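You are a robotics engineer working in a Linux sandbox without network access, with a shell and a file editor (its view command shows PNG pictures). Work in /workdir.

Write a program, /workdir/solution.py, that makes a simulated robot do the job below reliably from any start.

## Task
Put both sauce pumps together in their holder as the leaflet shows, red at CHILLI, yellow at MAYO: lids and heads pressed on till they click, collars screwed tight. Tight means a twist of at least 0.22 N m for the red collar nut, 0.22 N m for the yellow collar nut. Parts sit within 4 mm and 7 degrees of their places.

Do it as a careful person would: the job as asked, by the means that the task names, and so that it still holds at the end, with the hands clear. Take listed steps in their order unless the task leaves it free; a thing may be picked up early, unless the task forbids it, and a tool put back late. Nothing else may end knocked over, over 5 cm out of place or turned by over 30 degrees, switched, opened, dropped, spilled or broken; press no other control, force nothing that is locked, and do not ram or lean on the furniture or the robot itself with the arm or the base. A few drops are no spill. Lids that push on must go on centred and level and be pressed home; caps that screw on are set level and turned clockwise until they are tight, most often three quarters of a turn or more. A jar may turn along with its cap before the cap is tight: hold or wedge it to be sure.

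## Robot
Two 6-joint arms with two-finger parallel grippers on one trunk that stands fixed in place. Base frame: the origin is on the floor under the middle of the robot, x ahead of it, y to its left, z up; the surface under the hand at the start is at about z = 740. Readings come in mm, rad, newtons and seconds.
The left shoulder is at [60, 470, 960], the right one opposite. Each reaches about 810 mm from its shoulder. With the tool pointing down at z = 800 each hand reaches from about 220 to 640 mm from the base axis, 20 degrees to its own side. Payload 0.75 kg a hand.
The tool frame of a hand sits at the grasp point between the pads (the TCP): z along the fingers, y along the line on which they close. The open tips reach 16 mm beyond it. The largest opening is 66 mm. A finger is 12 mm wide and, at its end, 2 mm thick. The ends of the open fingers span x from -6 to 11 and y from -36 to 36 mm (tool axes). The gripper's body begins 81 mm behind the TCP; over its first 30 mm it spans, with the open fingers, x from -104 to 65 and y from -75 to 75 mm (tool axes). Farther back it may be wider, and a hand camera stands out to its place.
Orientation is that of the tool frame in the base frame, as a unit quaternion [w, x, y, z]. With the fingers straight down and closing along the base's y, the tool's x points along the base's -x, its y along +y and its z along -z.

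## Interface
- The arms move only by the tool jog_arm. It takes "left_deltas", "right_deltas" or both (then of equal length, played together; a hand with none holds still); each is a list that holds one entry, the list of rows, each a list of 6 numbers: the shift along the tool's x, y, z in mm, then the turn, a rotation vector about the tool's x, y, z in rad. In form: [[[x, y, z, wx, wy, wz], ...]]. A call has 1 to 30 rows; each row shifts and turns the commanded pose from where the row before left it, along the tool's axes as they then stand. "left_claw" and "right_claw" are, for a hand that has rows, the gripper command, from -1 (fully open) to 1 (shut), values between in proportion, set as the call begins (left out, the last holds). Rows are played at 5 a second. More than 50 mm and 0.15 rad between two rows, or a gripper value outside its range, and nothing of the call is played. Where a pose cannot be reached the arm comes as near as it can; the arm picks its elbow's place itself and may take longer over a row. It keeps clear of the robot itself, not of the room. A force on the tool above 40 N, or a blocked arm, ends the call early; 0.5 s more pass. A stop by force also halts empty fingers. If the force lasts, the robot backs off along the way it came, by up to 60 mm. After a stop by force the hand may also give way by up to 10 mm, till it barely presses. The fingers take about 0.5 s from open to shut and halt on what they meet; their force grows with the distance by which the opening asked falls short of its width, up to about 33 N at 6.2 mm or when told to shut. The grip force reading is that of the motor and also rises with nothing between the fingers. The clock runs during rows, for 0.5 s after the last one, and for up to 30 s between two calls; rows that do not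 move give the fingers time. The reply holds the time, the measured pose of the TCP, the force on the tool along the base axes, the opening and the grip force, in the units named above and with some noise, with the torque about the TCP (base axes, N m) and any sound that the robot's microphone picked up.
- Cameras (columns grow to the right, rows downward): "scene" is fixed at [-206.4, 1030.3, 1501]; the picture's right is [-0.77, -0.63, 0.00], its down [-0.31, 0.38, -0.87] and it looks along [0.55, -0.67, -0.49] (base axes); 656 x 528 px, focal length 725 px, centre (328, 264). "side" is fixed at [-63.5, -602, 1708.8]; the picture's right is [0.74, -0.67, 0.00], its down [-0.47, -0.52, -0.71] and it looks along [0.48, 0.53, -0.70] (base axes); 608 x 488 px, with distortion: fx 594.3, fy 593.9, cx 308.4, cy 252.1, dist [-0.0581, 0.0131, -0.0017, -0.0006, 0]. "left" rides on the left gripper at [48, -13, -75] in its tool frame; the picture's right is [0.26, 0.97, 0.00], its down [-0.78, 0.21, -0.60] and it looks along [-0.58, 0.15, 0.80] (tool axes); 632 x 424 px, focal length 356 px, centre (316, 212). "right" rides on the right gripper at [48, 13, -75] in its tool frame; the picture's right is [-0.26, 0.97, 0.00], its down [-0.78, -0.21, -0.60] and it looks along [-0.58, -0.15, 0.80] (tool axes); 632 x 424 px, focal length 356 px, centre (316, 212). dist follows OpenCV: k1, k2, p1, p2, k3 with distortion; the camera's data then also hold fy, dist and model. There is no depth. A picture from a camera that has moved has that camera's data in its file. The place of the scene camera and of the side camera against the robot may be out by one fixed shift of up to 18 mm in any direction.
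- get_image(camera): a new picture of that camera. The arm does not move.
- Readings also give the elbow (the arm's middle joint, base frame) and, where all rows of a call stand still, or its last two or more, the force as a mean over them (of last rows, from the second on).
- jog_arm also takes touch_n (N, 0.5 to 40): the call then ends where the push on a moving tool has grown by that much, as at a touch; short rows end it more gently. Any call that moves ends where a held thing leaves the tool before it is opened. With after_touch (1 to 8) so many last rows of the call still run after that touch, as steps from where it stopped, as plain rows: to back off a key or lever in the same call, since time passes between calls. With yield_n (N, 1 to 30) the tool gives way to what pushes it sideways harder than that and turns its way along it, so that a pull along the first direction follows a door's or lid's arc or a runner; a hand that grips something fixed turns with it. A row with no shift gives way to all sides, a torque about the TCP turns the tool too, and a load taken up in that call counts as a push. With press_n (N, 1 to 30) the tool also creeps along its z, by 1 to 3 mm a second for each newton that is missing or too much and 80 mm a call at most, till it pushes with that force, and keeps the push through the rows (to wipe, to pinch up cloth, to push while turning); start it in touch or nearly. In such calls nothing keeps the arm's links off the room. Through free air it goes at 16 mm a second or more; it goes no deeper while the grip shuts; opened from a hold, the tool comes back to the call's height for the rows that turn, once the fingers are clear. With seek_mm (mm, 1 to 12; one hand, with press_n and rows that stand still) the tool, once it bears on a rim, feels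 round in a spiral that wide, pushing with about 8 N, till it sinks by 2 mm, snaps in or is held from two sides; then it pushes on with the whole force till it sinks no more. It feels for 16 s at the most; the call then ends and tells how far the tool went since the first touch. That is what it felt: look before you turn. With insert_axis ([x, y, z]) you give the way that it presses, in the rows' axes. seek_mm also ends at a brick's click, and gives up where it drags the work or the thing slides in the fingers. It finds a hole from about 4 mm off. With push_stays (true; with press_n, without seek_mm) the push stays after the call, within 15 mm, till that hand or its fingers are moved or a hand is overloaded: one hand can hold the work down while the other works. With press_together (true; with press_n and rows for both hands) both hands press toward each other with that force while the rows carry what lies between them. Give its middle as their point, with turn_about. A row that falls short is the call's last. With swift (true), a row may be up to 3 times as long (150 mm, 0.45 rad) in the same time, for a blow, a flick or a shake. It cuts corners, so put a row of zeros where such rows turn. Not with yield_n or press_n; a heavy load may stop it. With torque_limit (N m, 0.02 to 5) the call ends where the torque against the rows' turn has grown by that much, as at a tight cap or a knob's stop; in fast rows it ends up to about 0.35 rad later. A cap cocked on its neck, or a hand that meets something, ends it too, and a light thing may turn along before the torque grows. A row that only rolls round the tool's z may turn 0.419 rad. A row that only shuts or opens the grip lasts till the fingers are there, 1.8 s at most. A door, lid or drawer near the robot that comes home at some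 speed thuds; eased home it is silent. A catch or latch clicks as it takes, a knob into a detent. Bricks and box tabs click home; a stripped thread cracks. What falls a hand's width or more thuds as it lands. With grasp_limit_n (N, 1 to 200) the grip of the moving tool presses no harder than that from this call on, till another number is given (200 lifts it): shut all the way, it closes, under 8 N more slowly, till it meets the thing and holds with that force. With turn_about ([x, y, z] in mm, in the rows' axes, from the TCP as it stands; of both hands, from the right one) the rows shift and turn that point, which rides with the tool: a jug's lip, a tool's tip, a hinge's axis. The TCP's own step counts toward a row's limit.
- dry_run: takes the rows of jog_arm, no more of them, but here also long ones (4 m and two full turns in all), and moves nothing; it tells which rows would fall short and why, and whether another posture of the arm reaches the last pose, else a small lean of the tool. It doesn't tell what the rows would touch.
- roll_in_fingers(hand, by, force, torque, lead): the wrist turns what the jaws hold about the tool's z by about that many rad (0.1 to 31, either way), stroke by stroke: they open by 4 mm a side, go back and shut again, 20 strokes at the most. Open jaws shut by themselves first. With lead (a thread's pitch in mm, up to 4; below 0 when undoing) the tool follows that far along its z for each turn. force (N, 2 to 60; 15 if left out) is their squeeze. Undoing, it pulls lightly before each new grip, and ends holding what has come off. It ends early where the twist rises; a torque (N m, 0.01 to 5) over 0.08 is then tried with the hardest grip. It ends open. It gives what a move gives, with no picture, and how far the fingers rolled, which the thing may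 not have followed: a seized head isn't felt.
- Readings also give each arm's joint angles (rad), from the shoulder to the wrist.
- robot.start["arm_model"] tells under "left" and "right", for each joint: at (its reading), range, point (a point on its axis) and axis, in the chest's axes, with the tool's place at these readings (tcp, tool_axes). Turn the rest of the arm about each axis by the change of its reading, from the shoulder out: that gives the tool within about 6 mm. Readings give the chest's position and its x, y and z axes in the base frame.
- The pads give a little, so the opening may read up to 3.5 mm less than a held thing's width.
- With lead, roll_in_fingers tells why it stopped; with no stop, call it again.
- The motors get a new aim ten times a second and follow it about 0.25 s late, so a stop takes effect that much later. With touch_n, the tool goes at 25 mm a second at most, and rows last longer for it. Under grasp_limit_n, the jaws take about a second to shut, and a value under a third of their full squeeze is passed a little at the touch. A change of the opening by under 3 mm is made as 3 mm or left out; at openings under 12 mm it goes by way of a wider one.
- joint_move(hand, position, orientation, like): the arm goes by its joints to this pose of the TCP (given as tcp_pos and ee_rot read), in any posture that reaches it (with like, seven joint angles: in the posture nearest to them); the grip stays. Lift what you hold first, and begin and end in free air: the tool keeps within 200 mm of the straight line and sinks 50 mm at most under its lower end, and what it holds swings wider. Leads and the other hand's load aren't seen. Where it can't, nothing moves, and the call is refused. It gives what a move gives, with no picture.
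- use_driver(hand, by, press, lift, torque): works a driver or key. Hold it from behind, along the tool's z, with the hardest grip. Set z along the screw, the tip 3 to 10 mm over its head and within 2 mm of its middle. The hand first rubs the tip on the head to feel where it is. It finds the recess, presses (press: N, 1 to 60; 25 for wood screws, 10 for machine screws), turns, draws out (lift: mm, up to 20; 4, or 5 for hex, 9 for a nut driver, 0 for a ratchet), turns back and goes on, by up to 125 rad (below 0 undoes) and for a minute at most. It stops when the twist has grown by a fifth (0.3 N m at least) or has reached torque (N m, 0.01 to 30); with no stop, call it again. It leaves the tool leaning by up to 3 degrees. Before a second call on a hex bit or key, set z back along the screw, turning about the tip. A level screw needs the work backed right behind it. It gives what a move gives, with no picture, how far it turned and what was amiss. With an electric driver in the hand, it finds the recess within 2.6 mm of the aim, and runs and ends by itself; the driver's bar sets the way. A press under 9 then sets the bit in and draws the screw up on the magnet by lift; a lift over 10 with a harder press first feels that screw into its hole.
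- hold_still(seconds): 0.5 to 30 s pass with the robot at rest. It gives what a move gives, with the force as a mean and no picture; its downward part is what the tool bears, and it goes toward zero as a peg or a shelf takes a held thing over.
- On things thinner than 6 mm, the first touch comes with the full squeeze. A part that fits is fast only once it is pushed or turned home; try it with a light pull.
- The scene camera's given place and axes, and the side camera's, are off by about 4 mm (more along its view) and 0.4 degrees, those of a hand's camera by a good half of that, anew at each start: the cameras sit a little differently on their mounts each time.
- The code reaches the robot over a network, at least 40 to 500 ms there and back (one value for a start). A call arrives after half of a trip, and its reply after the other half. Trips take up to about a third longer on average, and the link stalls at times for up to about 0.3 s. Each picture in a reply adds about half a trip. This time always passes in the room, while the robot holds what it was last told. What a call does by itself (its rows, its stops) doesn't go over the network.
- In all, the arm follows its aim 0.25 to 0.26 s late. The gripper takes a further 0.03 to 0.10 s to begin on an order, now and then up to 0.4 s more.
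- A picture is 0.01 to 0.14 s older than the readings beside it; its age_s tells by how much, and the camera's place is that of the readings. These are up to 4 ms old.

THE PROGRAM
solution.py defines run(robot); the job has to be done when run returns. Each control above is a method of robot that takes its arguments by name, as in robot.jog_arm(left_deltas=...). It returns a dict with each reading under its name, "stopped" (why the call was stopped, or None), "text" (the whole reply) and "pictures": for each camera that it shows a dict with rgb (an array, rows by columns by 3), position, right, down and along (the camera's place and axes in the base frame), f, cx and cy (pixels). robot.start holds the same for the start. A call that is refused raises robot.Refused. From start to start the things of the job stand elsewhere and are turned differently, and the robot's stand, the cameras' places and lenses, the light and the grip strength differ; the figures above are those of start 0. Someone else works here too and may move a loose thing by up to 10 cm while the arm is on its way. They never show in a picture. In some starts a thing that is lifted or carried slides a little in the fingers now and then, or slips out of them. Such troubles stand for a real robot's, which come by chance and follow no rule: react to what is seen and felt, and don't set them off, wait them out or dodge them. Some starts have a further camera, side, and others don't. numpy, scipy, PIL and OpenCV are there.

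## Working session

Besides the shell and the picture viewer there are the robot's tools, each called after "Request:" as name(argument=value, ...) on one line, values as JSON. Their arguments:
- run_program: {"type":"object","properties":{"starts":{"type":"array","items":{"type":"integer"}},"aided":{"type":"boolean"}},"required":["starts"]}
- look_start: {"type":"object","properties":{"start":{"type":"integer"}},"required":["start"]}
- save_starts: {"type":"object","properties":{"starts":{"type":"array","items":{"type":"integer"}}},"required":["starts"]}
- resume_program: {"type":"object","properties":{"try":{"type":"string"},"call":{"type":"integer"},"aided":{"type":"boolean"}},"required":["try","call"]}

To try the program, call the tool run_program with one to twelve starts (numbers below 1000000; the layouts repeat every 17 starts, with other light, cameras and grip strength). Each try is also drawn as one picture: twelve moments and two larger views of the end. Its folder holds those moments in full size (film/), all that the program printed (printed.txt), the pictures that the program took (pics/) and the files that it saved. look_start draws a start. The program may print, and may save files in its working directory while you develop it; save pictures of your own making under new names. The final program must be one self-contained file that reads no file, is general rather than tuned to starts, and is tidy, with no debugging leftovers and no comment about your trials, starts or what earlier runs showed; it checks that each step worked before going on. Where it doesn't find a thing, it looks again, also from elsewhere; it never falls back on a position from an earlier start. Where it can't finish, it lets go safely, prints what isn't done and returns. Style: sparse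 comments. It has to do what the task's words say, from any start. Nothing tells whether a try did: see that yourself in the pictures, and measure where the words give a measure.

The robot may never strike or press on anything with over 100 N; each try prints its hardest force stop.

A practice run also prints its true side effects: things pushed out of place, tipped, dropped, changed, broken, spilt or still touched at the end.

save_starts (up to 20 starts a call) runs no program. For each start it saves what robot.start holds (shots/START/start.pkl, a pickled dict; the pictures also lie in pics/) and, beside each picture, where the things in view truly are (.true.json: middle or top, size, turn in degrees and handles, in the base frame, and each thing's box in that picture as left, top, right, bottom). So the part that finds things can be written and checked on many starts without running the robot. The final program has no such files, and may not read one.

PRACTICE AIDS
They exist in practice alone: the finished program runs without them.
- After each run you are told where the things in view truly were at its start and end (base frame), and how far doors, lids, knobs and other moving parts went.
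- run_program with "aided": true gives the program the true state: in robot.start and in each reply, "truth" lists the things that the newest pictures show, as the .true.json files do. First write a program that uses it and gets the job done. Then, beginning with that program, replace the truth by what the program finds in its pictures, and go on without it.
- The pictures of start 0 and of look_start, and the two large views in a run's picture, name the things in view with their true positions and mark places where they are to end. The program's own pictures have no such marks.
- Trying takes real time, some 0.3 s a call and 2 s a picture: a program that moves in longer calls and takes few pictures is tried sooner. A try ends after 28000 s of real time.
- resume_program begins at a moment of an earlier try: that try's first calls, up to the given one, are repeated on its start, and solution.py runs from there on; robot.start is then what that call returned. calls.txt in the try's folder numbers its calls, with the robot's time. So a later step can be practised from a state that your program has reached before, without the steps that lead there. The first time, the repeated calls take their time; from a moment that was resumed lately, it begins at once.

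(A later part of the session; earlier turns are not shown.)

```bash
cd /workdir && cat exp/dbg.py exp/x.py exp/empty.py; cat tools/build.sh tools/lg.sh; cat tools/pecks.py
```

```text
# ======== debugging only
import pickle, sys, time, traceback, builtins, resource
np.set_printoptions(suppress=True,linewidth=200,precision=1)
LOG=open('log.txt','w',buffering=1);DEPTH=[0];STATE=dict(truth=None,t=0,n=0,pics=0,fits=0);CALLS=[]
def say(*a): builtins.print(f"{STATE['n']:4d} "+' '*DEPTH[0],*a,file=LOG)
def print(*a): builtins.print(*a);say('PRINT',*a)
def extra(r): return [t for t in r['text'].split('\n') if not t.startswith(('time','left_','right_','chest','left joints','right joints','stop'))]
def lean_of(a): return angle_between(a.tool[:3,2],-Z)/DEG
def truth_of(t):
    c=[x for x in STATE['truth'] or [] if x['name'].endswith(t.kind) and (t.colour not in WELLS or x['name'].startswith(t.colour))]
    if not c: return ''
    x=min(c,key=lambda x:norm(np.array(x['centre'])-t.middle));return f"truth d{np.array(x['centre'])-t.middle} y{x['yaw']:.0f} t{x['tilt']}"
_call=Arm.call
def call(self,control,**k):
    r=_call(self,control,**k);STATE.update(t=r['time'])
    if r.get('truth'): STATE['truth']=r['truth']
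    if control=='get_image': return r
    if extra(r) or r['stopped']: say('!!',self.name,control,r['stopped'],extra(r),self.tool[:3,3],self.width)
    CALLS.append(dict(n=STATE['n'],h=self.name,aim=self.inverse(self.aim),q=self.q,F=self.force,M=self.torque,t=r['time'],w=self.width,way=self.way,trim=self.trim.copy(),by=[f.name for f in traceback.extract_stack()[-9:-2] if f.name!='g']))
    if STATE.get('verbose'): say('  >',self.tool[:3,3],self.force,self.torque*100,self.width,*[truth_of(t) for t in STATE['verbose']])
    return r
Arm.call=call
_look=Arm.look
def look(self):
    v=_look(self);v.n=STATE['n'];return v
Arm.look=look
def pack(v): return dict(n=v.n,h=v.arm.name,q=v.q,mount=v.mount,f=v.f,centre=v.centre,other_q=v.other_q,clear=cv2.imencode('.png',v.clear)[1])
def crop(v,ts,things,n=300):
    t=ts[0];u=v.project(apply(v.frame_of(t)@t.T,t.shape.hull));u=np.clip(u,0,[632,424]);c=(u.min(0)+u.max(0))/2;s=n/((u.max(0)-u.min(0)).max()*1.3+70)
    M=np.array([[-s,0,n/2+s*c[0]],[0,-s,n/2+s*c[1]]]);o=cv2.warpAffine((255*(v.rgb[...,::-1]/255)**.7).astype(np.uint8),M,(n,n),flags=cv2.INTER_CUBIC)
    for t,col in zip(ts,[(0,255,0)]+[(255,255,0)]*9):
        for x in v.outline(t,things,6)[1]: cv2.circle(o,tuple(np.rint((M[:,:2]@x+M[:,2])*16).astype(int)),11,col,-1,cv2.LINE_AA,4)
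    cv2.putText(o,str(v.n),(3,14),0,.5,(255,0,255),1);return o
def snapshot(tag,ts,views,before):
    J=STATE['job'];os.makedirs('dbg',exist_ok=True);name=f"dbg/{STATE['n']:04d}_{tag}_{ts[0].kind}"
    if views: cv2.imwrite(name+'.jpg',np.hstack([crop(v,ts,J.things) for v in views[:3]]))
    pickle.dump(dict(views=[pack(v) for v in views],errors=[a.errors for a in J.arms],cast=[a.cast for a in J.arms],drift=[a.drift for a in J.arms],ts=[J.things.index(t) for t in ts],before=before,
        things=[(t.kind,t.colour,t.T,t.hand and t.hand.name) for t in J.things],truth=STATE['truth']),open(name+'.pkl','wb'))
_fit,_match=fit,match
def fit(spreads,views,*a,**k):
    by=sys._getframe(1).f_code.co_name;r=_fit(spreads,views,*a,**k)
    if by=='track': by=sys._getframe(2).f_code.co_name
    if by not in('match','recognise'):
        B=STATE['before'];J=STATE['job']
        say('fit',' | '.join(f"{t.kind} {r[t][0]:.2f}/{r[t][1]:.0f} d{offset(t.T,B[J.things.index(t)])/[1,1,1,DEG,DEG,DEG]}" for t in spreads),'slack',*[v.slack[:3] for v in views]);snapshot(by,list(spreads),views,B)
        if STATE['truth']: say('   ',' | '.join(f"{t.kind} T{angle_between(t.axis,Z)/DEG:.0f} {truth_of(t)}" for t in spreads))
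    return r
def match(t,spread,views,*a,**k):
    by=sys._getframe(1).f_code.co_name;b=t.T;r=_match(t,spread,views,*a,**k)
    if by!='best':
        say(f'match {t} {r:.2f} d{offset(t.T,b)/[1,1,1,DEG,DEG,DEG]}',truth_of(t))
        if by=='confirm': snapshot(by,[t],views,STATE['before'])
    return r
_gl=gleams
def gleams(k,b,v):
    q=np.quantile;o=[]
    def f(*a): o.append(q(*a));return o[-1]
    np.quantile=f
    try: _gl('ball',b,v);_gl('spring',b,v)
    finally: np.quantile=q
    say('gleams',k,[round(float(x),2) for x in o]);return _gl(k,b,v)
def wrap_method(cls,name,after=None):
    f=getattr(cls,name)
    def g(self,*a,**k):
        if name=='install' and a[0].kind==globals().get('STOP_AT'): raise Trouble('stop')
        if name in('install','feed','fasten','insert','tighten'): save(self,name)
        if cls.__name__=='Job': STATE['job']=self;STATE['before']=[t.T for t in self.things]
        args=' '.join(x.name if isinstance(x,Arm) else str(x) for x in a if isinstance(x,(Arm,Thing,str,int,float)))
        if not after: say(name,args,f"[t={STATE['t']:.0f}]" if DEPTH[0]==0 else '')
        DEPTH[0]+=1;n=STATE['n']
        if name in VERBOSE:
            t=a[0] if isinstance(a[0],Thing) else a[0].held;STATE['verbose']=[x for x in self.things if t and x.colour==t.colour and x.kind in(t.kind,'lid')]
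        try: r=f(self,*a,**k)
        finally:
            DEPTH[0]-=1
            if name in VERBOSE: STATE['verbose']=None
        if after: say(name,args,f"({STATE['n']-n})",after(self,a,k,r))
        return r
    setattr(cls,name,g)
VERBOSE=('tighten','press')
for _n in 'install fasten locate take set_down insert feed press screw tighten survey back_off press_home aim_spout'.split():
    if hasattr(Job,_n): wrap_method(Job,_n)
wrap_method(Job,'inspect',lambda s,a,k,r:f'lean {lean_of(a[0]):.0f}')
wrap_method(Job,'confirm',lambda s,a,k,r:r)
wrap_method(Job,'check_seat',lambda s,a,k,r:f'{r} {offset(a[1].T,a[2].seat(a[1].kind))/[1,1,1,DEG,DEG,DEG]}')
wrap_method(Job,'begin',lambda s,a,k,r:f'{a[0].arm.name} {a[0].angle/DEG:.0f} lean {lean_of(a[0].arm):.0f}')
wrap_method(Job,'touch',lambda s,a,k,r:f'{a[0].arm.name} lean {lean_of(a[0].arm):.0f}')
wrap_method(Job,'shut',lambda s,a,k,r:a[0].width)
wrap_method(Arm,'dip',lambda s,a,k,r:f'{r:.1f} F{s.force} '+(truth_of(s.held) if s.held else ''))
wrap_method(Job,'reach_round',lambda s,a,k,r:f'lean {lean_of(a[0]):.0f} miss {a[0].miss(a[1],10*Z)[:3]}')
wrap_method(Arm,'settle',lambda s,a,k,r:s.miss(a[0],a[1] if len(a)>1 else 16*Z)/[1,1,1,DEG,DEG,DEG])
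wrap_method(Arm,'descend',lambda s,a,k,r:f'{s.miss(a[0],a[1])[:3]} F{s.force} '+(truth_of(s.held) if s.held else ''))
wrap_method(Search,'best',lambda s,a,k,r:f'{r} {r.middle} {np.round(sorted(-100*f[0] for f in r.note)[:3])}' if r else None)
def save(J,tag):
    os.makedirs('state',exist_ok=True)
    pickle.dump(dict(arms=[{k:v for k,v in vars(a).items() if k not in('other','held','robot')} for a in J.arms],
        things=[(t.kind,t.colour,t.T,t.sure,t.hand and t.hand.name,t.grip and tuple(t.grip)) for t in J.things],fast=[t.fast for t in J.things],
        pumps=[{k:J.things.index(t) for k,t in p.parts.items()} for p in J.pumps]),open(f"state/{STATE['n']}_{tag}.pkl",'wb'))
def restore(robot,path):
    D=pickle.load(open('/workdir/'+path,'rb'));robot.start=pickle.load(open('/workdir/shots/2/start.pkl','rb'));J=Job(robot);A={a.name:a for a in J.arms}
    for a,d in zip(J.arms,D['arms']): vars(a).update(d)
    for k,c,T,sure,h,g in D['things']:
        t=Thing(k,c,T);t.sure,t.hand,t.grip=sure,A.get(h),g and Grip(*g);J.things.append(t)
        if h: A[h].held=t
    for t,f in zip(J.things,D.get('fast',())): t.fast=f
    J.holder=J.all('holder')[0];J.pumps=[Pump(c,J.holder) for c in WELLS]
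    for p,d in zip(J.pumps,D['pumps']): p.parts={k:J.things[i] for k,i in d.items()}
    STATE.update(n=int(path.split('/')[-1].split('_')[0]),job=J,before=[t.T for t in J.things]);return J
class Counted:
    def __init__(s,robot): s.real,s.start,s.Refused=robot,robot.start,robot.Refused
    def __getattr__(s,name):
        def f(**k):
            STATE['n']+=1;return getattr(s.real,name)(**k)
        return f
_run=run
def run(robot):
    robot=Counted(robot)
    if globals().get('RESUME') and _run.__name__=='run':
        J=restore(robot,RESUME);J.take_stock=lambda:None;globals()['Job']=lambda r:J
    try: _run(robot)
    except Exception as e: say(traceback.format_exc());builtins.print("CRASH",repr(e))
    finally:
        pickle.dump(CALLS,open('calls.pkl','wb'));say(f"END t={STATE['t']:.0f} cpu={time.process_time():.0f} mem={resource.getrusage(0).ru_maxrss//1024}")
_bo=Job.back_off;TR=[0]
def back_off(self,*a):
    TR[0]+=1
    if TR[0]>9 or STATE['n']>2600: raise SystemError('too many troubles')
    _bo(self,*a)
Job.back_off=back_off
_inst=Job.install
def install(self,part,pump):
    _inst(self,part,pump)
    if part.kind=='barrel' and pump.colour=='red':
        for arm in self.arms:
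            self.park(arm.other);v=self.look_at(arm,pump.mouth('barrel'),130,85*DEG,(),pump.in_sight())
            if v: gleams('empty',part,v[0]);snapshot('empty',[part],v,STATE['before']);break
Job.install=install
#!/bin/bash
cd /workdir; cat src/[a-y]_*.py "$@" > solution.py
python3 -m py_compile solution.py
#!/bin/bash
# lg.sh run from to [width]: squeezed log lines between two call numbers
awk -v a=$2 -v b=$3 '$1+0>=a && $1+0<=b' /workdir/runs/$1/log.txt | sed 's/ slack.*//; s/\[ */[/g; s/ *\]/]/g; s/  */ /g; s/truth d/T/g; s/\.[0-9]\{5,\}//g' | sed 's/^ //' | cut -c1-${4:-150}
import sys,glob,re
for f in sorted(x for p in sys.argv[1:] for x in glob.glob(f'runs/{p}*/log.txt')):
    o=[]
    for l in open(f):
        w=l.split()
        if len(w)<2: continue
        if w[1]=='install': o.append(f' {w[0]}:'+(w[2][0]+w[3][:3] if w[2] in('red','yellow') else w[2][:4]))
        if w[1]=='feed': o.append(0)
        if w[1]=='dip': o[-1]+=1
        if w[1]=='PRINT': o.append(f'!{w[0]}')
        if w[1]=='END': o.append(' '+' '.join(w))
    print(f.split('/')[1][9:],''.join(x if isinstance(x,str) else f'/{x}' for x in o))
```

```bash
cd /workdir && cat src/f_find.py && cat tools/det.py tools/gauge.py
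```

```text
# ---------------------------------------------------------------- finding things

WOOD = np.array([0.2, 0.35])
PROBES = 100
COLOURED = ("jar", "lid", "nut", "head", "plunger")
STOCK = ([("tray", "blue"), ("tray", "blue"), ("leaflet", "grey"), ("holder", "grey")],
         [*itertools.product(COLOURED, WELLS)], [*itertools.product(("barrel", "spring", "ball"), ("grey", "grey"))])
# Large things are known by their footprint, at the heights where all views from above show their colour.
FOOTPRINT_HEIGHTS = {"leaflet": (2, 4), "holder": (53, 55), "jar": (66, 86)}
LYING_TILTS = {"barrel": (86, 78, 98), "spring": (90,), "plunger": (94,)}


def balance_colours(arm, views):
    table = grid(np.arange(260, 400, 10), np.arange(-450, 450, 10), [TABLE])
    shades = np.log(np.concatenate([sample(v.rgb, v.project(table))[v.shows(table)] for v in views if v.arm is arm]) + 6.0)
    shades = shades[shades[:, 0] <= max(np.log(245), np.quantile(shades[:, 0], 0.1))]
    arm.cast = np.median(shades[:, :2] - shades[:, 1:], 0) - WOOD


def table_spots(pitch):
    xs = np.arange(230, 820, pitch)
    return grid(xs, np.arange(-640, 640, pitch), [TABLE]).reshape(len(xs), -1, 3)


def floor_height(P, things):
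    height = np.full(P.shape[:-1], TABLE)
    for tray in (t for t in things if t.kind == "tray"):
        height[(np.abs(unapply(tray.T, P)[..., :2]) < tray.shape.high[:2]).all(-1)] = TABLE + TRAY_FLOOR
    return height


@functools.cache
def probes(kind):
    """Points in the coloured part of a thing, and points just outside it."""
    shape = SHAPES[kind]
    margin = min(3 + 0.15 * shape.reach, 14)
    low, high = shape.low - 2 * margin, shape.high + 2 * margin
    low[2], high[2] = FOOTPRINT_HEIGHTS.get(kind, (low[2], high[2]))
    P = np.random.default_rng(0).uniform(low, high, (20000, 3))
    distance = shape.distance(P * [1, 1, 0] + 2 * Z if kind in FOOTPRINT_HEIGHTS else P)
    if kind == "jar":
        distance = norm(P[:, :2]) - 15
    return P[distance < 0][:PROBES], P[np.abs(distance - 1.1 * margin) < 0.9 * margin][:PROBES]


def rests(kind):
    """The ways a thing may rest on a floor: each a height of its middle, its turns and how loosely it keeps to them."""
    shape = SHAPES[kind]
    turns = {"leaflet": range(-12, 13, 2), "holder": range(0, 180, 6), "head": range(0, 360, 15)}
    if kind != "barrel":
        yield shape.middle[2] - min(shape.low[2], 0), yaws(turns.get(kind, [0])), STANDING
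    if kind == "ball":
        yield shape.high[2] + 8, yaws([0]), STANDING + 3 * np.r_[Z, 0 * Z]
    for tilt in LYING_TILTS.get(kind, ()):
        yield 0.9 * shape.high[0], yaws(range(0, 360, 15)) @ rot(tilt * DEG * Y), LOOSE


def best_views(views, thing, count=7):
    worth = {v: v.shows(apply(thing.place, thing.shape.hull)).mean() / norm(v.eye - thing.middle) for v in views}
    return sorted((v for v in views if worth[v] > 0), key=worth.get, reverse=True)[:count]


def resting_spread(thing):
    if thing.kind == "ball":
        return STANDING + 2 * np.r_[Z, 0 * Z]
    return STANDING if abs(thing.axis[2]) > 0.97 else LOOSE * [0.6, 0.6, 0.2, 0.3, 0.3, 0.6]


def match(thing, spread, views, others, about=None):
    """Fits a roughly placed thing; returns how well it is borne out, from 0 to 1."""
    for scale in (1, 0.5):
        align([thing], scale * thing.freedoms(np.minimum(spread, [99] * 3 + [14 / thing.shape.reach] * 3), about), views, others)
    share, points = fit({thing: spread}, views, others, (5, 3, 2), slack=(0.7, 0.1 * DEG))[thing]
    reset(views)
    return share * points / (points + 15)


def room(thing, P):
    return thing.shape.distance(unapply(thing.place, P))


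def push_out(ball, trays):
    """Moves a ball's estimate out of the table and the trays."""
    radius = ball.shape.high[2]
    for tray in trays * 3:
        gap = room(tray, ball.middle)
        ball.T = shifted(ball.T, max(radius - gap, 0) * unit(room(tray, ball.middle + 0.5 * np.eye(3)) - gap))
    ball.T = shifted(ball.T, max(TABLE + radius - ball.middle[2], 0) * Z)


def gleams(kind, barrel, view):
    """Whether a view down a barrel shows the glint of a ball, or the bright ring of a spring's top coil."""
    height, radii = (77, np.arange(0, 4.6, 0.5)) if kind == "ball" else (113, np.arange(8.5, 10.6, 0.5))
    plane = barrel.at(height) + grid(*[np.arange(-15, 15.1, 0.5)] * 2, [0]).reshape(61, 61, 3)
    shade = np.log(sample(blurred(view.rgb.mean(2), 0.7), view.project(plane)) + 25)
    thin = cv2.morphologyEx(shade, cv2.MORPH_TOPHAT, cv2.getStructuringElement(cv2.MORPH_ELLIPSE, (7, 7)))
    spokes = sample(thin, 30 + 2 * np.multiply.outer(radii, heading(np.arange(0, 360, 10) * DEG)[:, :2])).max(0)
    return np.quantile(spokes, 0.95 if kind == "ball" else 0.5) > 0.17


class Search:
    """Looks for one more thing in the pixels that the known things leave unexplained."""

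    def __init__(self, views, known, kind, colour):
        self.views, self.known, self.kind, self.colour = views, known, kind, colour
        cue = "glitter" if kind in ("ball", "spring") else colour
        self.evidence = [cv2.merge([v.tints[cue] * free, free]) for v in views for free in [v.uncovered(known)]]

    def filled(self, P):
        """How far the views agree that the colour is at each point; a jar shows it on the wall before its axis."""
        cells = np.rint(P.reshape(-1, 3) / 2)
        _, first, back = np.unique(cells @ [1, 1e4, 1e8], return_index=True, return_inverse=True)
        cells, votes = 2 * cells[first], np.zeros((len(first), 2))
        for view, evidence in zip(self.views, self.evidence):
            shown = cells + 40 * unit((view.eye - cells) * [1, 1, 0]) if self.kind == "jar" else cells
            weight = (350 / np.maximum(norm(cells - view.eye), 300)) ** 2
            votes += sample(evidence, view.project(shown), cv2.INTER_NEAREST) * weight[:, None]
        return ((votes[:, 0] / 255 + 0.1) / (votes[:, 1] + 0.4))[back].reshape(P.shape[:-1]) ** 2

    def scores(self, centres, turns, count):
        inside, outside = probes(self.kind)
        P = (np.r_[inside[:count], outside[:count]] - inside.mean(0)) @ np.swapaxes(turns, -1, -2)
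        filled = self.filled(centres[..., None, :] + P)
        return filled[..., :count].mean(-1) - 0.95 * filled[..., count:].mean(-1)

    def tray_guesses(self):
        spots = table_spots(4)
        blue = (self.filled(spots + TRAY_RIM * Z) > 0.06) & (floor_height(spots, self.known) == TABLE)
        patches = ndimage.label(ndimage.binary_opening(ndimage.binary_closing(blue, iterations=3), iterations=2))[0]
        if patches.any():
            patch = spots[patches == np.bincount(patches[patches > 0]).argmax()]
            R = rot(wrap(4 * cv2.minAreaRect(patch[:, :2].astype(np.float32))[2] * DEG) / 4 * Z)
            low, high = np.quantile(patch @ R, [0.005, 0.995], 0)
            for aside in (0, -10, 10):
                yield 1, pose(R @ [low[0] + SHAPES["tray"].high[0], (low[1] + high[1]) / 2 + aside, TABLE], R), STANDING

    def guesses(self):
        shape, inside, found = SHAPES[self.kind], probes(self.kind)[0], []
        core = inside.mean(0)
        spots = table_spots(8 if shape.reach > 65 else 4).reshape(-1, 3)
        spots[:, 2] = floor_height(spots, self.known)
        for height, turns, spread in rests(self.kind):
            centres = spots + (height + (turns[0] @ (core - shape.middle))[2]) * Z
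            likely = self.filled(centres[:, None] + (inside[:5] - core if self.kind in ("lid", "nut") else 0)).mean(1)
            centres = centres[np.argsort(-likely)[:np.clip((likely > 0.2).sum(), 1, max(400, 6 * int(shape.reach)))]]
            rough = self.scores(centres[:, None], turns, 14)
            i, j = np.unravel_index(np.argsort(-rough, None)[:400], rough.shape)
            found += zip(self.scores(centres[i], turns[j], PROBES), centres[i], turns[j], itertools.repeat(spread))
        tried, marks = [], shape.hull if self.kind == "head" else shape.hull * Z
        for score, centre, R, spread in sorted(found, key=lambda f: -f[0]):
            T = pose(centre - R @ core, R)
            if all(norm(apply(T, marks) - other).max() > 12 for other in tried):
                tried.append(apply(T, marks))
                yield score, T, spread

    def best(self):
        """The guess that its colour and edges bear out best, if any."""
        found = [(0.05, None)]
        guesses = self.tray_guesses() if self.kind == "tray" else itertools.islice(self.guesses(), 10)
        if self.kind == "barrel":
            guesses = [(0.7, t.T @ pose(SOCKET), STANDING) for t in self.known if t.kind == "tray"] + list(guesses)
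        for score, T, spread in guesses:
            if 0.72 * score > max(f[0] for f in found):
                thing = Thing(self.kind, self.colour, T)
                share = match(thing, spread, best_views(self.views, thing), self.known)
                if all(room(other, apply(thing.T, probes(self.kind)[0])).mean() > 2 for other in self.known):
                    found.append((score * share, thing))
                    thing.note = found
        return max(found, key=lambda f: f[0])[1]


def label_evidence(T, views, others):
    """How well the two labels show where they would be with the holder at this pose."""
    seen = [[0.25]]
    for colour, x in WELLS.items():
        P = apply(T, grid(x + np.arange(-24, 25, 8), [-60], [22, 28, 34]))
        for view in views:
            if unit(unapply(T, view.eye) + 60 * Y)[1] < -0.15:
                seen.append(sample(view.tints[colour], view.project(P))[view.unhidden(P, others)] / 255)
    return np.concatenate(seen).mean()


def recognise(arms, views):
    """Calibrates the arms and finds the things, the large ones first."""
    information = calibrate(arms, views)
    for arm in arms:
        balance_colours(arm, views)
    things = []
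    for group in STOCK:
        for kind, colour in group:
            thing = Search(views, things, kind, colour).best()
            things += [thing] if thing else []
        spreads = {t: STANDING if t.axis[2] > 0.99 and t.kind != "head" else LOOSE / 3 for t in things}
        fit(spreads, views, reaches=(8, 6, 4, 3, 2), slack=(0.25, 0.05 * DEG), belief=(arms, information / 3))
        reset(views)
    for holder in (t for t in things if t.kind == "holder"):
        others = [t for t in things if t is not holder]
        holder.T = max(holder.T, holder.T @ pose(R=rot(np.pi * Z)), key=lambda T: label_evidence(T, views, others))
    return things
import sys; sys.path.insert(0,'tools')
from dev import *
for s in map(int,sys.argv[1:]):
    arms,V=survey_views(s);TR=lay_things(s%17);t0=time.process_time()
    K=recognise(arms,V)
    err=lambda t:min([norm(t.middle-x['centre']) for x in TR if x['name'].endswith(t.kind) and (t.colour=='grey' or x['name'].startswith(t.colour))]+[999])
    H=K[3];yaw=[x['yaw'] for x in TR if 'holder' in x['name']][0];O=K[:3]+K[4:]
    print('==',s,f'{time.process_time()-t0:.0f}s',len(K),len(matched_features(V)),f'yaw {wrap(bearing(H.T[:3,0])-yaw*DEG)/DEG:.1f}',np.round([label_evidence(T,V,O) for T in (H.T,H.T@pose(R=rot(np.pi*Z)))],2),
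      ' '.join(t.kind+str(np.round(sorted(-f[0] for f in t.note)[:3],2)*-1)+'!!!'*int(13<err(t)<999) for t in K if 13<err(t)<999 or max(f[0] for f in t.note)<.3),flush=True)
    mont([draw(V[i],K,1,0)[::-1,::-1] for i in (1,8,9,12,18,19)],3,f'view/d{s}.png')
    pickle.dump(([a.errors for a in arms],[a.cast for a in arms],[(t.kind,t.colour,t.T) for t in K]),open(f'runs/scene{s}.pkl','wb'))
import sys; sys.path.insert(0,'tools')
from dev import *
for s in range(102,119):
    _,_,K=pickle.load(open(f'runs/scene{s}.pkl','rb'));K=[Thing(*k) for k in K];A=[];B=[];bad=[]
    for x in lay_things(s%17):
        t=min((t for t in K if x['name'].endswith(t.kind)),key=lambda t:norm(t.middle-x['centre']))
        if norm(t.middle-x['centre'])<14: A.append(t.middle);B.append(x['centre'])
        else: bad.append((x['name'],x['centre']))
    A,B=np.array(A),np.array(B);a,b=A-A.mean(0),B-B.mean(0);R=Rotation.align_vectors(a,b)[0]
    e=a-R.apply(b);print(s,(A-B).mean(0).round(1),R.as_rotvec()/DEG,'sd',e.std(0).round(1),'max',norm(e).max().round(1),'scale',round(np.sqrt((a*a).sum()/(b*b).sum()),4),bad or '')
```

```bash
cd /workdir && cat src/d_view.py
```

```text
# ---------------------------------------------------------------- pictures and pose fitting

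def ramp(x, low, high):
    return np.clip((x - low) / (high - low), 0, 1)


def sample(image, uv, how=cv2.INTER_LINEAR):
    count = uv.size // 2
    rows = np.resize(uv.astype(np.float32), (count // 128 + 1, 128, 2))
    return cv2.remap(image, rows, None, how).reshape(-1, *image.shape[2:])[:count].reshape(uv.shape[:-1] + image.shape[2:])


def across(uv, normals, reach, aside=0):
    """Places at half-pixel steps along each normal."""
    return (uv + aside * normals[:, ::-1] * [1, -1])[:, None] + np.arange(-reach, reach + 0.1, 0.5)[:, None] * normals[:, None]


def blurred(image, sigma):
    return cv2.GaussianBlur(image.astype(np.float32), (0, 0), sigma)


def camera_pose(picture):
    axes = np.array([picture["right"], picture["down"], picture["along"]]).T
    return pose(picture["position"], Rotation.from_matrix(axes).as_matrix())


class View:
    """A picture of a hand's camera."""

    def __init__(self, picture, arm):
        self.rgb, self.arm, self.q, self.other_q = np.asarray(picture["rgb"]), arm, arm.q, arm.other.q
        self.f, self.centre = picture["f"], np.array([picture["cx"], picture["cy"]]) - 0.5
        self.mount = inv(arm.forward(arm.q)) @ camera_pose(picture)
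        self.update(np.zeros(6))
        self.clear = np.zeros(self.rgb.shape[:2], np.uint8)
        self.clear[1:-1, 1:-1] = 1
        for hand, side in itertools.product((arm, arm.other), (-1, 1)):
            for pair in itertools.pairwise(apply(hand.tool, finger_sections(hand.width, side))):
                self.blank(self.clear, np.concatenate(pair))
        for box in HAND_BODY:
            self.blank(self.clear, apply(self.other_tool, box.hull))
        self.clear = cv2.erode(self.clear, np.ones((11, 11), np.uint8))

    def update(self, slack):
        self.slack = slack
        self.T = nudged(self.arm.true_camera(self.q, self.mount), slack)
        self.eye, self.other_tool = self.T[:3, 3], self.arm.other.true_tool(self.other_q)
        self.tool = self.T @ inv(nudged(self.mount, self.arm.errors[8:]))

    def project(self, P):
        local = unapply(self.T, P)
        return self.f * local[..., :2] / np.maximum(local[..., 2:], 1) + self.centre

    def blank(self, mask, P):
        uv = self.project(P[unapply(self.T, P)[:, 2] > 2])
        if len(uv):
            cv2.fillConvexPoly(mask, cv2.convexHull(np.clip(uv, -2e4, 2e4).astype(np.int32)), 0)

    def shows(self, P):
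        return sample(self.clear, self.project(P), cv2.INTER_NEAREST) > 0

    def frame_of(self, thing):
        return pose() if thing.hand is None else self.tool if thing.hand is self.arm else self.other_tool

    def unhidden(self, P, others):
        seen = self.shows(P)
        rays, far = unit(P - self.eye), norm(P - self.eye)
        for other in others:
            T = self.frame_of(other) @ other.T
            near = seen & (norm(np.cross(rays, apply(T, other.shape.middle) - self.eye)) < other.shape.reach)
            if near.any():
                seen[near] = other.shape.hit(unapply(T, self.eye), rays[near] @ T[:3, :3]) > far[near] - 2.5
        return seen

    def outline(self, thing, others=(), spacing=4):
        """The visible edge points of a thing, their pixels and their normals in the picture."""
        T = self.frame_of(thing) @ thing.T
        if thing.kind == "ball":
            T = pose(T[:3, 3])
        eye = unapply(T, self.eye)
        P, D = thing.shape.edges(eye, max(spacing * norm(eye - thing.shape.middle) / self.f, thing.shape.reach / 25))
        P, D = apply(T, P), D @ T[:3, :3].T
        seen = self.unhidden(P, [t for t in others if t is not thing]) if len(P) else []
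        uv = self.project(P[seen])
        P, normals = P[seen], unit(self.project(P[seen] + D[seen] * 0.1) - uv)[:, ::-1] * [-1, 1]
        if thing.kind == "spring":
            hull = self.project(apply(T, thing.shape.hull))
            normals *= np.sign((normals * (uv - hull.mean(0))).sum(1, keepdims=True))
            outer = (normals * uv).sum(1) > (normals @ hull.T).max(1) - 1
            return P[outer], uv[outer], normals[outer]
        return P, uv, normals

    def tints(self):
        """For each colour, how much each pixel has of it, from 0 to 255."""
        r, g, b = cv2.split(np.log(blurred(self.rgb, 0.7) + 6))
        warm, sandy = r - g - self.arm.cast[0], g - b - self.arm.cast[1]
        tints = {"red": ramp(warm - 0.8 * np.maximum(sandy, 0), 0.15, 0.4),
                 "yellow": ramp(sandy - 1.5 * np.abs(warm), 0.25, 0.5),
                 "blue": ramp(-warm - sandy, 0, 0.25) * ramp(warm, -0.5, -0.38),
                 "grey": ramp(warm + sandy, -0.27, -0.07) * ramp(warm + sandy, 0.5, 0.3)}
        tints["grey"] = cv2.morphologyEx(tints["grey"], cv2.MORPH_OPEN, np.ones((5, 5), np.uint8))
        dy, dx = np.gradient(np.log(blurred(self.rgb.mean(2), 1) + 25))
        xx, xy, yy = (blurred(product, 2.2) for product in (dx * dx, dx * dy, dy * dy))
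        tints["glitter"] = ramp(np.sqrt(np.abs((xx + yy) / 2 - np.hypot((xx - yy) / 2, xy))), 0.016, 0.036)
        tints["busy"] = ramp(np.hypot(dx, dy), 0.02, 0.075)
        return {colour: (255 * tint).astype(np.uint8) for colour, tint in tints.items()}

    def tones(self):
        r, g, b = cv2.split(np.sqrt(blurred(self.rgb, 0.7) / 255))
        return (1e4 * cv2.merge([(r + g + b) / 3, r - b, (r + b) / 2 - g])).astype(np.int16)

    def uncovered(self, things):
        """The pixels that none of these things accounts for; a tray's floor and rim count as background."""
        free = self.clear.copy()
        for thing in things:
            for solid, at in thing.shape.solids:
                T = self.frame_of(thing) @ thing.T @ at
                if not (thing.kind == "tray" and isinstance(solid, Box)):
                    self.blank(free, apply(T, solid.hull))
        return cv2.erode(free, np.ones((5, 5), np.uint8))

    def colour_slopes(self, thing, uv, normals, reach):
        """How fast the colour changes along each normal, and whether it does so across it."""
        probes = (across(uv, normals, reach + 0.5, aside) for aside in (-1.2, 1.2))
        a, b = (np.dstack([sample(self.tones, at) / 1e4, sample(self.tints[thing.colour], at) / 2550]) for at in probes)
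        slope = norm((a + b)[:, 2:] - (a + b)[:, :-2]) / 2
        return slope, slope > norm(a - b)[:, 1:-1] / 1.6

    def coil_slopes(self, thing, uv, normals, reach):
        """A spring ends where the picture becomes less busy."""
        coil = COIL * self.f / norm(self.eye - thing.middle)
        window = int(coil) + 1
        probes = (across(uv, normals, reach + window, aside * coil) for aside in np.linspace(-0.4, 0.4, 5))
        busy = np.mean([sample(self.tints["busy"], at) / 255 for at in probes], 0)
        slope = ndimage.convolve1d(busy, np.sign(np.arange(-2 * window, 2 * window + 1)) / (2 * window))[:, 2 * window:-2 * window]
        return 0.12 * np.maximum(slope, 0), slope > 0.1

    def edge_profiles(self, thing, uv, normals, reach):
        """Along each normal, at half-pixel steps: where an edge lies exactly, its contrast and its strength."""
        slope, valid = (self.coil_slopes if thing.kind == "spring" else self.colour_slopes)(thing, uv, normals, reach + 0.5)
        before, here, after = slope[:, :-2], slope[:, 1:-1], slope[:, 2:]
        peak = (here >= before) & (here > after) & valid[:, 1:-1]
        peak &= sample(self.clear, across(uv, normals, reach), cv2.INTER_NEAREST) > 0
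        fine = np.clip((after - before) / np.maximum(2 * (2 * here - after - before), 1e-9), -0.5, 0.5)
        return np.arange(-reach, reach + 0.1, 0.5) + 0.5 * fine, here, peak * here ** 2 / (here ** 2 + 0.02 ** 2)

    def edge_offsets(self, thing, uv, normals, reach):
        """Signed distance along each normal to the likeliest edge, and that edge's strength."""
        where, contrast, strength = self.edge_profiles(thing, uv, normals, reach)
        best = np.arange(len(uv)), (strength * np.sqrt(contrast) * np.exp(-2 * (where / reach) ** 2)).argmax(1)
        return where[best], strength[best]

    def edge_motion(self, thing, P, normals):
        """How edge points move along their normals with the thing's pose, the camera's, and a loaded hand's drift."""
        local, frame = unapply(self.T, P), self.frame_of(thing)
        push = np.c_[normals, -(normals * local[:, :2]).sum(1) / local[:, 2]] * self.f / local[:, 2:] @ self.T[:3, :3].T
        lever = np.cross(P - (frame @ thing.T)[:3, 3], push)
        return (np.c_[push @ frame[:3, :3], lever @ frame[:3, :3]],
                np.c_[push, np.cross(P - self.eye, push)] * -(thing.hand is not self.arm),
                push * (bool(thing.hand) - bool(self.arm.held)))


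def reset(views):
    for view in views:
        view.update(np.zeros(6))


def align(things, freedoms, views, others, reach=24):
    """Finds by trial the mix of the given pose changes that lays most of the outlines on edges."""
    rows = []
    for thing, view in itertools.product(things, views):
        P, uv, normals = view.outline(thing, others, 7)
        if len(P):
            strength = view.edge_profiles(thing, uv, normals, reach)[2].astype(np.float32)
            rows.append((view.edge_motion(thing, P, normals)[0] @ freedoms.T, strength))
    if not len(freedoms) or sum(len(J) for J, _ in rows) < 15:
        return
    (J, strength), random = joined(rows), np.random.default_rng(0)
    leverage = (J @ np.linalg.inv(J.T @ J + 10 * np.eye(len(freedoms))) * J).sum(1)
    best = np.zeros((2, 1, len(freedoms)))
    for scale, width in ((1, 9), (0.4, 5), (0.15, 3)):
        near = np.pad(cv2.blur(cv2.dilate(strength, np.ones((1, width))), (width, 1)), ((0, 0), (1, 1)), "mean")
        steps = np.r_[0 * best[0], random.uniform(-1, 1, (50 * len(freedoms) ** 2, len(freedoms)))]
        trials = best + np.multiply.outer([scale, 0.3 * scale], steps)
        columns = np.clip(2 * (trials @ J.T + reach) + 1.5, 0, 4 * reach + 2).astype(int)
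        scores = near[np.arange(len(J)), columns] @ leverage / leverage.sum() - 0.3 / np.sqrt(len(J)) * norm(trials)
        best = trials[[0, 1], scores.argmax(1), None]
    for thing in things:
        thing.T = nudged(thing.T, best[scores.max(1).argmax(), 0] @ freedoms)


def fit(spreads, views, others=(), reaches=(6, 4, 3, 2, 2), slack=(0.4, 0.08 * DEG), belief=None):
    """Moves things, each within its spread, so that their edges match the views.

    belief, a pair of arms and the information held on their errors, lets those errors be refined too.
    Returns for each thing the share of its edge points that were found, and their number.
    """
    things = list(spreads)
    arms, information = belief or ((), np.zeros((0, 0)))
    first = [t.T for t in things]
    known = np.concatenate([[]] + [a.errors for a in arms])
    spread = np.concatenate([spreads[t] for t in things] + [np.repeat(slack, 3) / (10 if v.arm.held else 1) for v in views] + [[1.5] * 3])
    loaded = {t.hand for t in things if t.hand}
    size = len(spread) + len(known)
    prior = np.diag(np.r_[1 / spread ** 2, 0 * known])
    prior[len(spread):, len(spread):] = information
    scene = things + [t for t in others if t not in spreads]
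    for reach in reaches:
        H = prior.copy()
        g = -prior @ np.concatenate([offset(t.T, T) for t, T in zip(things, first)] + [v.slack for v in views]
                                    + [sum((a.drift for a in loaded), 0 * Z), np.concatenate([[]] + [a.errors for a in arms]) - known])
        found, total = np.zeros(len(things)), np.zeros(len(things))
        for j, view in enumerate(views):
            columns, chain = 6 * (len(things) + j) + np.arange(6), np.eye(6)
            if arms:
                T = view.arm.true_camera(view.q, view.mount)
                moved = [offset(view.arm.true_camera(view.q, view.mount, view.arm.errors + 1e-4 * d), T) for d in np.eye(14)]
                columns = np.r_[columns, len(spread) + 14 * arms.index(view.arm) + np.arange(14)]
                chain = np.c_[chain, np.array(moved).T / 1e-4]
            for i, thing in enumerate(things):
                P, uv, normals = view.outline(thing, scene)
                if len(P) < 6:
                    continue
                miss, strength = view.edge_offsets(thing, uv, normals, reach)
                by_thing, by_camera, by_drift = view.edge_motion(thing, P, normals)
                J = np.c_[by_thing, by_camera @ chain, by_drift * bool(loaded)]
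                weight = strength / (1 + (miss / (0.4 * reach)) ** 2) ** 2 / (0.6 * reach) ** 2
                at = np.r_[6 * i + np.arange(6), columns, len(spread) - 3 + np.arange(3)]
                H[np.ix_(at, at)] += J.T * weight @ J
                g[at] += J.T * weight @ miss
                found[i] += (np.sqrt(strength) * (np.abs(miss) < 1.3)).sum()
                total[i] += len(P)
        step = np.linalg.solve(H, g)
        moves = step[:len(spread) - 3].reshape(-1, 6)
        for arm in loaded:
            arm.drift = arm.drift + step[len(spread) - 3:len(spread)]
        for thing, move in zip(things, moves):
            thing.T = nudged(thing.T, move)
        for arm, change in zip(arms, step[len(spread):].reshape(-1, 14)):
            arm.errors = arm.errors + change
        for view, move in zip(views, moves[len(things):]):
            view.update(view.slack + move)
    return {t: (f / max(n, 1), n) for t, f, n in zip(things, found, total)}


def matched_features(views):
    sift, features, pairs = cv2.SIFT_create(1000, contrastThreshold=0.02), [], []
    for view in views:
        mask = cv2.erode(view.clear, np.ones((17, 17), np.uint8))
        points, codes = sift.detectAndCompute(cv2.createCLAHE(2.5, (4, 3)).apply(cv2.cvtColor(view.rgb, cv2.COLOR_RGB2GRAY)), mask)
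        if len(points) > 12:
            xy = (np.array([p.pt for p in points]) - 0.25 - view.centre) / view.f
            features.append((view, np.c_[xy, np.ones(len(xy))], np.sqrt(codes / codes.sum(1, keepdims=True))))
    for (a, rays_a, codes_a), (b, rays_b, codes_b) in itertools.combinations(features, 2):
        likeness = codes_a @ codes_b.T
        partner = likeness.argmax(1)
        second, best = (1 - np.partition(likeness, -2, axis=1)[:, -2:]).T
        plane = unit(np.cross(b.eye - a.eye, rays_a @ a.T[:3, :3].T))
        good = np.flatnonzero((best < 0.56 * second) & (likeness.argmax(0)[partner] == np.arange(len(partner)))
                              & (np.abs((plane * unit(rays_b[partner] @ b.T[:3, :3].T)).sum(1)) < 0.25))
        if len(good) >= 12:
            inliers = cv2.findEssentialMat(rays_a[good, :2], rays_b[partner[good], :2], np.eye(3), cv2.RANSAC, 0.99, 1 / a.f)[1]
            good = good[inliers.ravel() > 0] if inliers is not None else []
        if len(good) >= 12:
            good = good[::len(good) // 40 + 1]
            pairs.append(([views.index(a)] * len(good), [views.index(b)] * len(good), rays_a[good], rays_b[partner[good]]))
    return pairs


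def calibrate(arms, views):
    """Finds the arms' errors from features that several views share; returns the information gained."""
    pairs, spread = matched_features(views), np.tile(Kinematics.SPREAD, len(arms))
    if not pairs:
        return np.diag(1 / spread ** 2)
    i, j, rays_i, rays_j = joined(pairs)

    def misses(x):
        errors = dict(zip(arms, (x * spread).reshape(-1, 14)))
        T = np.array([v.arm.true_camera(v.q, v.mount, errors[v.arm]) for v in views])
        Ri, Rj, base = T[i, :3, :3], T[j, :3, :3], T[j, :3, 3] - T[i, :3, 3]
        u, v = np.einsum("nij,nj->ni", Ri, rays_i), np.einsum("nij,nj->ni", Rj, rays_j)
        line_j, line_i = np.einsum("nji,nj->ni", Rj, np.cross(base, u)), np.einsum("nji,nj->ni", Ri, np.cross(base, v))
        return (line_j * rays_j).sum(1) / norm(np.c_[line_i[:, :2], line_j[:, :2]]) * views[0].f

    x = np.zeros(len(spread))
    for scale in (30, 15, 8, 8, 4, 4, 2, 2, 1, 1, 0.6, 0.6, 0.6):
        miss = misses(x)
        J = np.array([misses(x + 1e-3 * d) - miss for d in np.eye(len(x))]).T / 1e-3
        weight = 1 / (1 + (miss / scale) ** 2) / (2 * scale) ** 2
        H = J.T * weight @ J + np.eye(len(x))
        x -= np.linalg.solve(H, J.T * weight @ miss + x)
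    for arm, errors in zip(arms, (x * spread).reshape(-1, 14)):
        arm.errors = errors
    reset(views)
    return H / np.outer(spread, spread)
```

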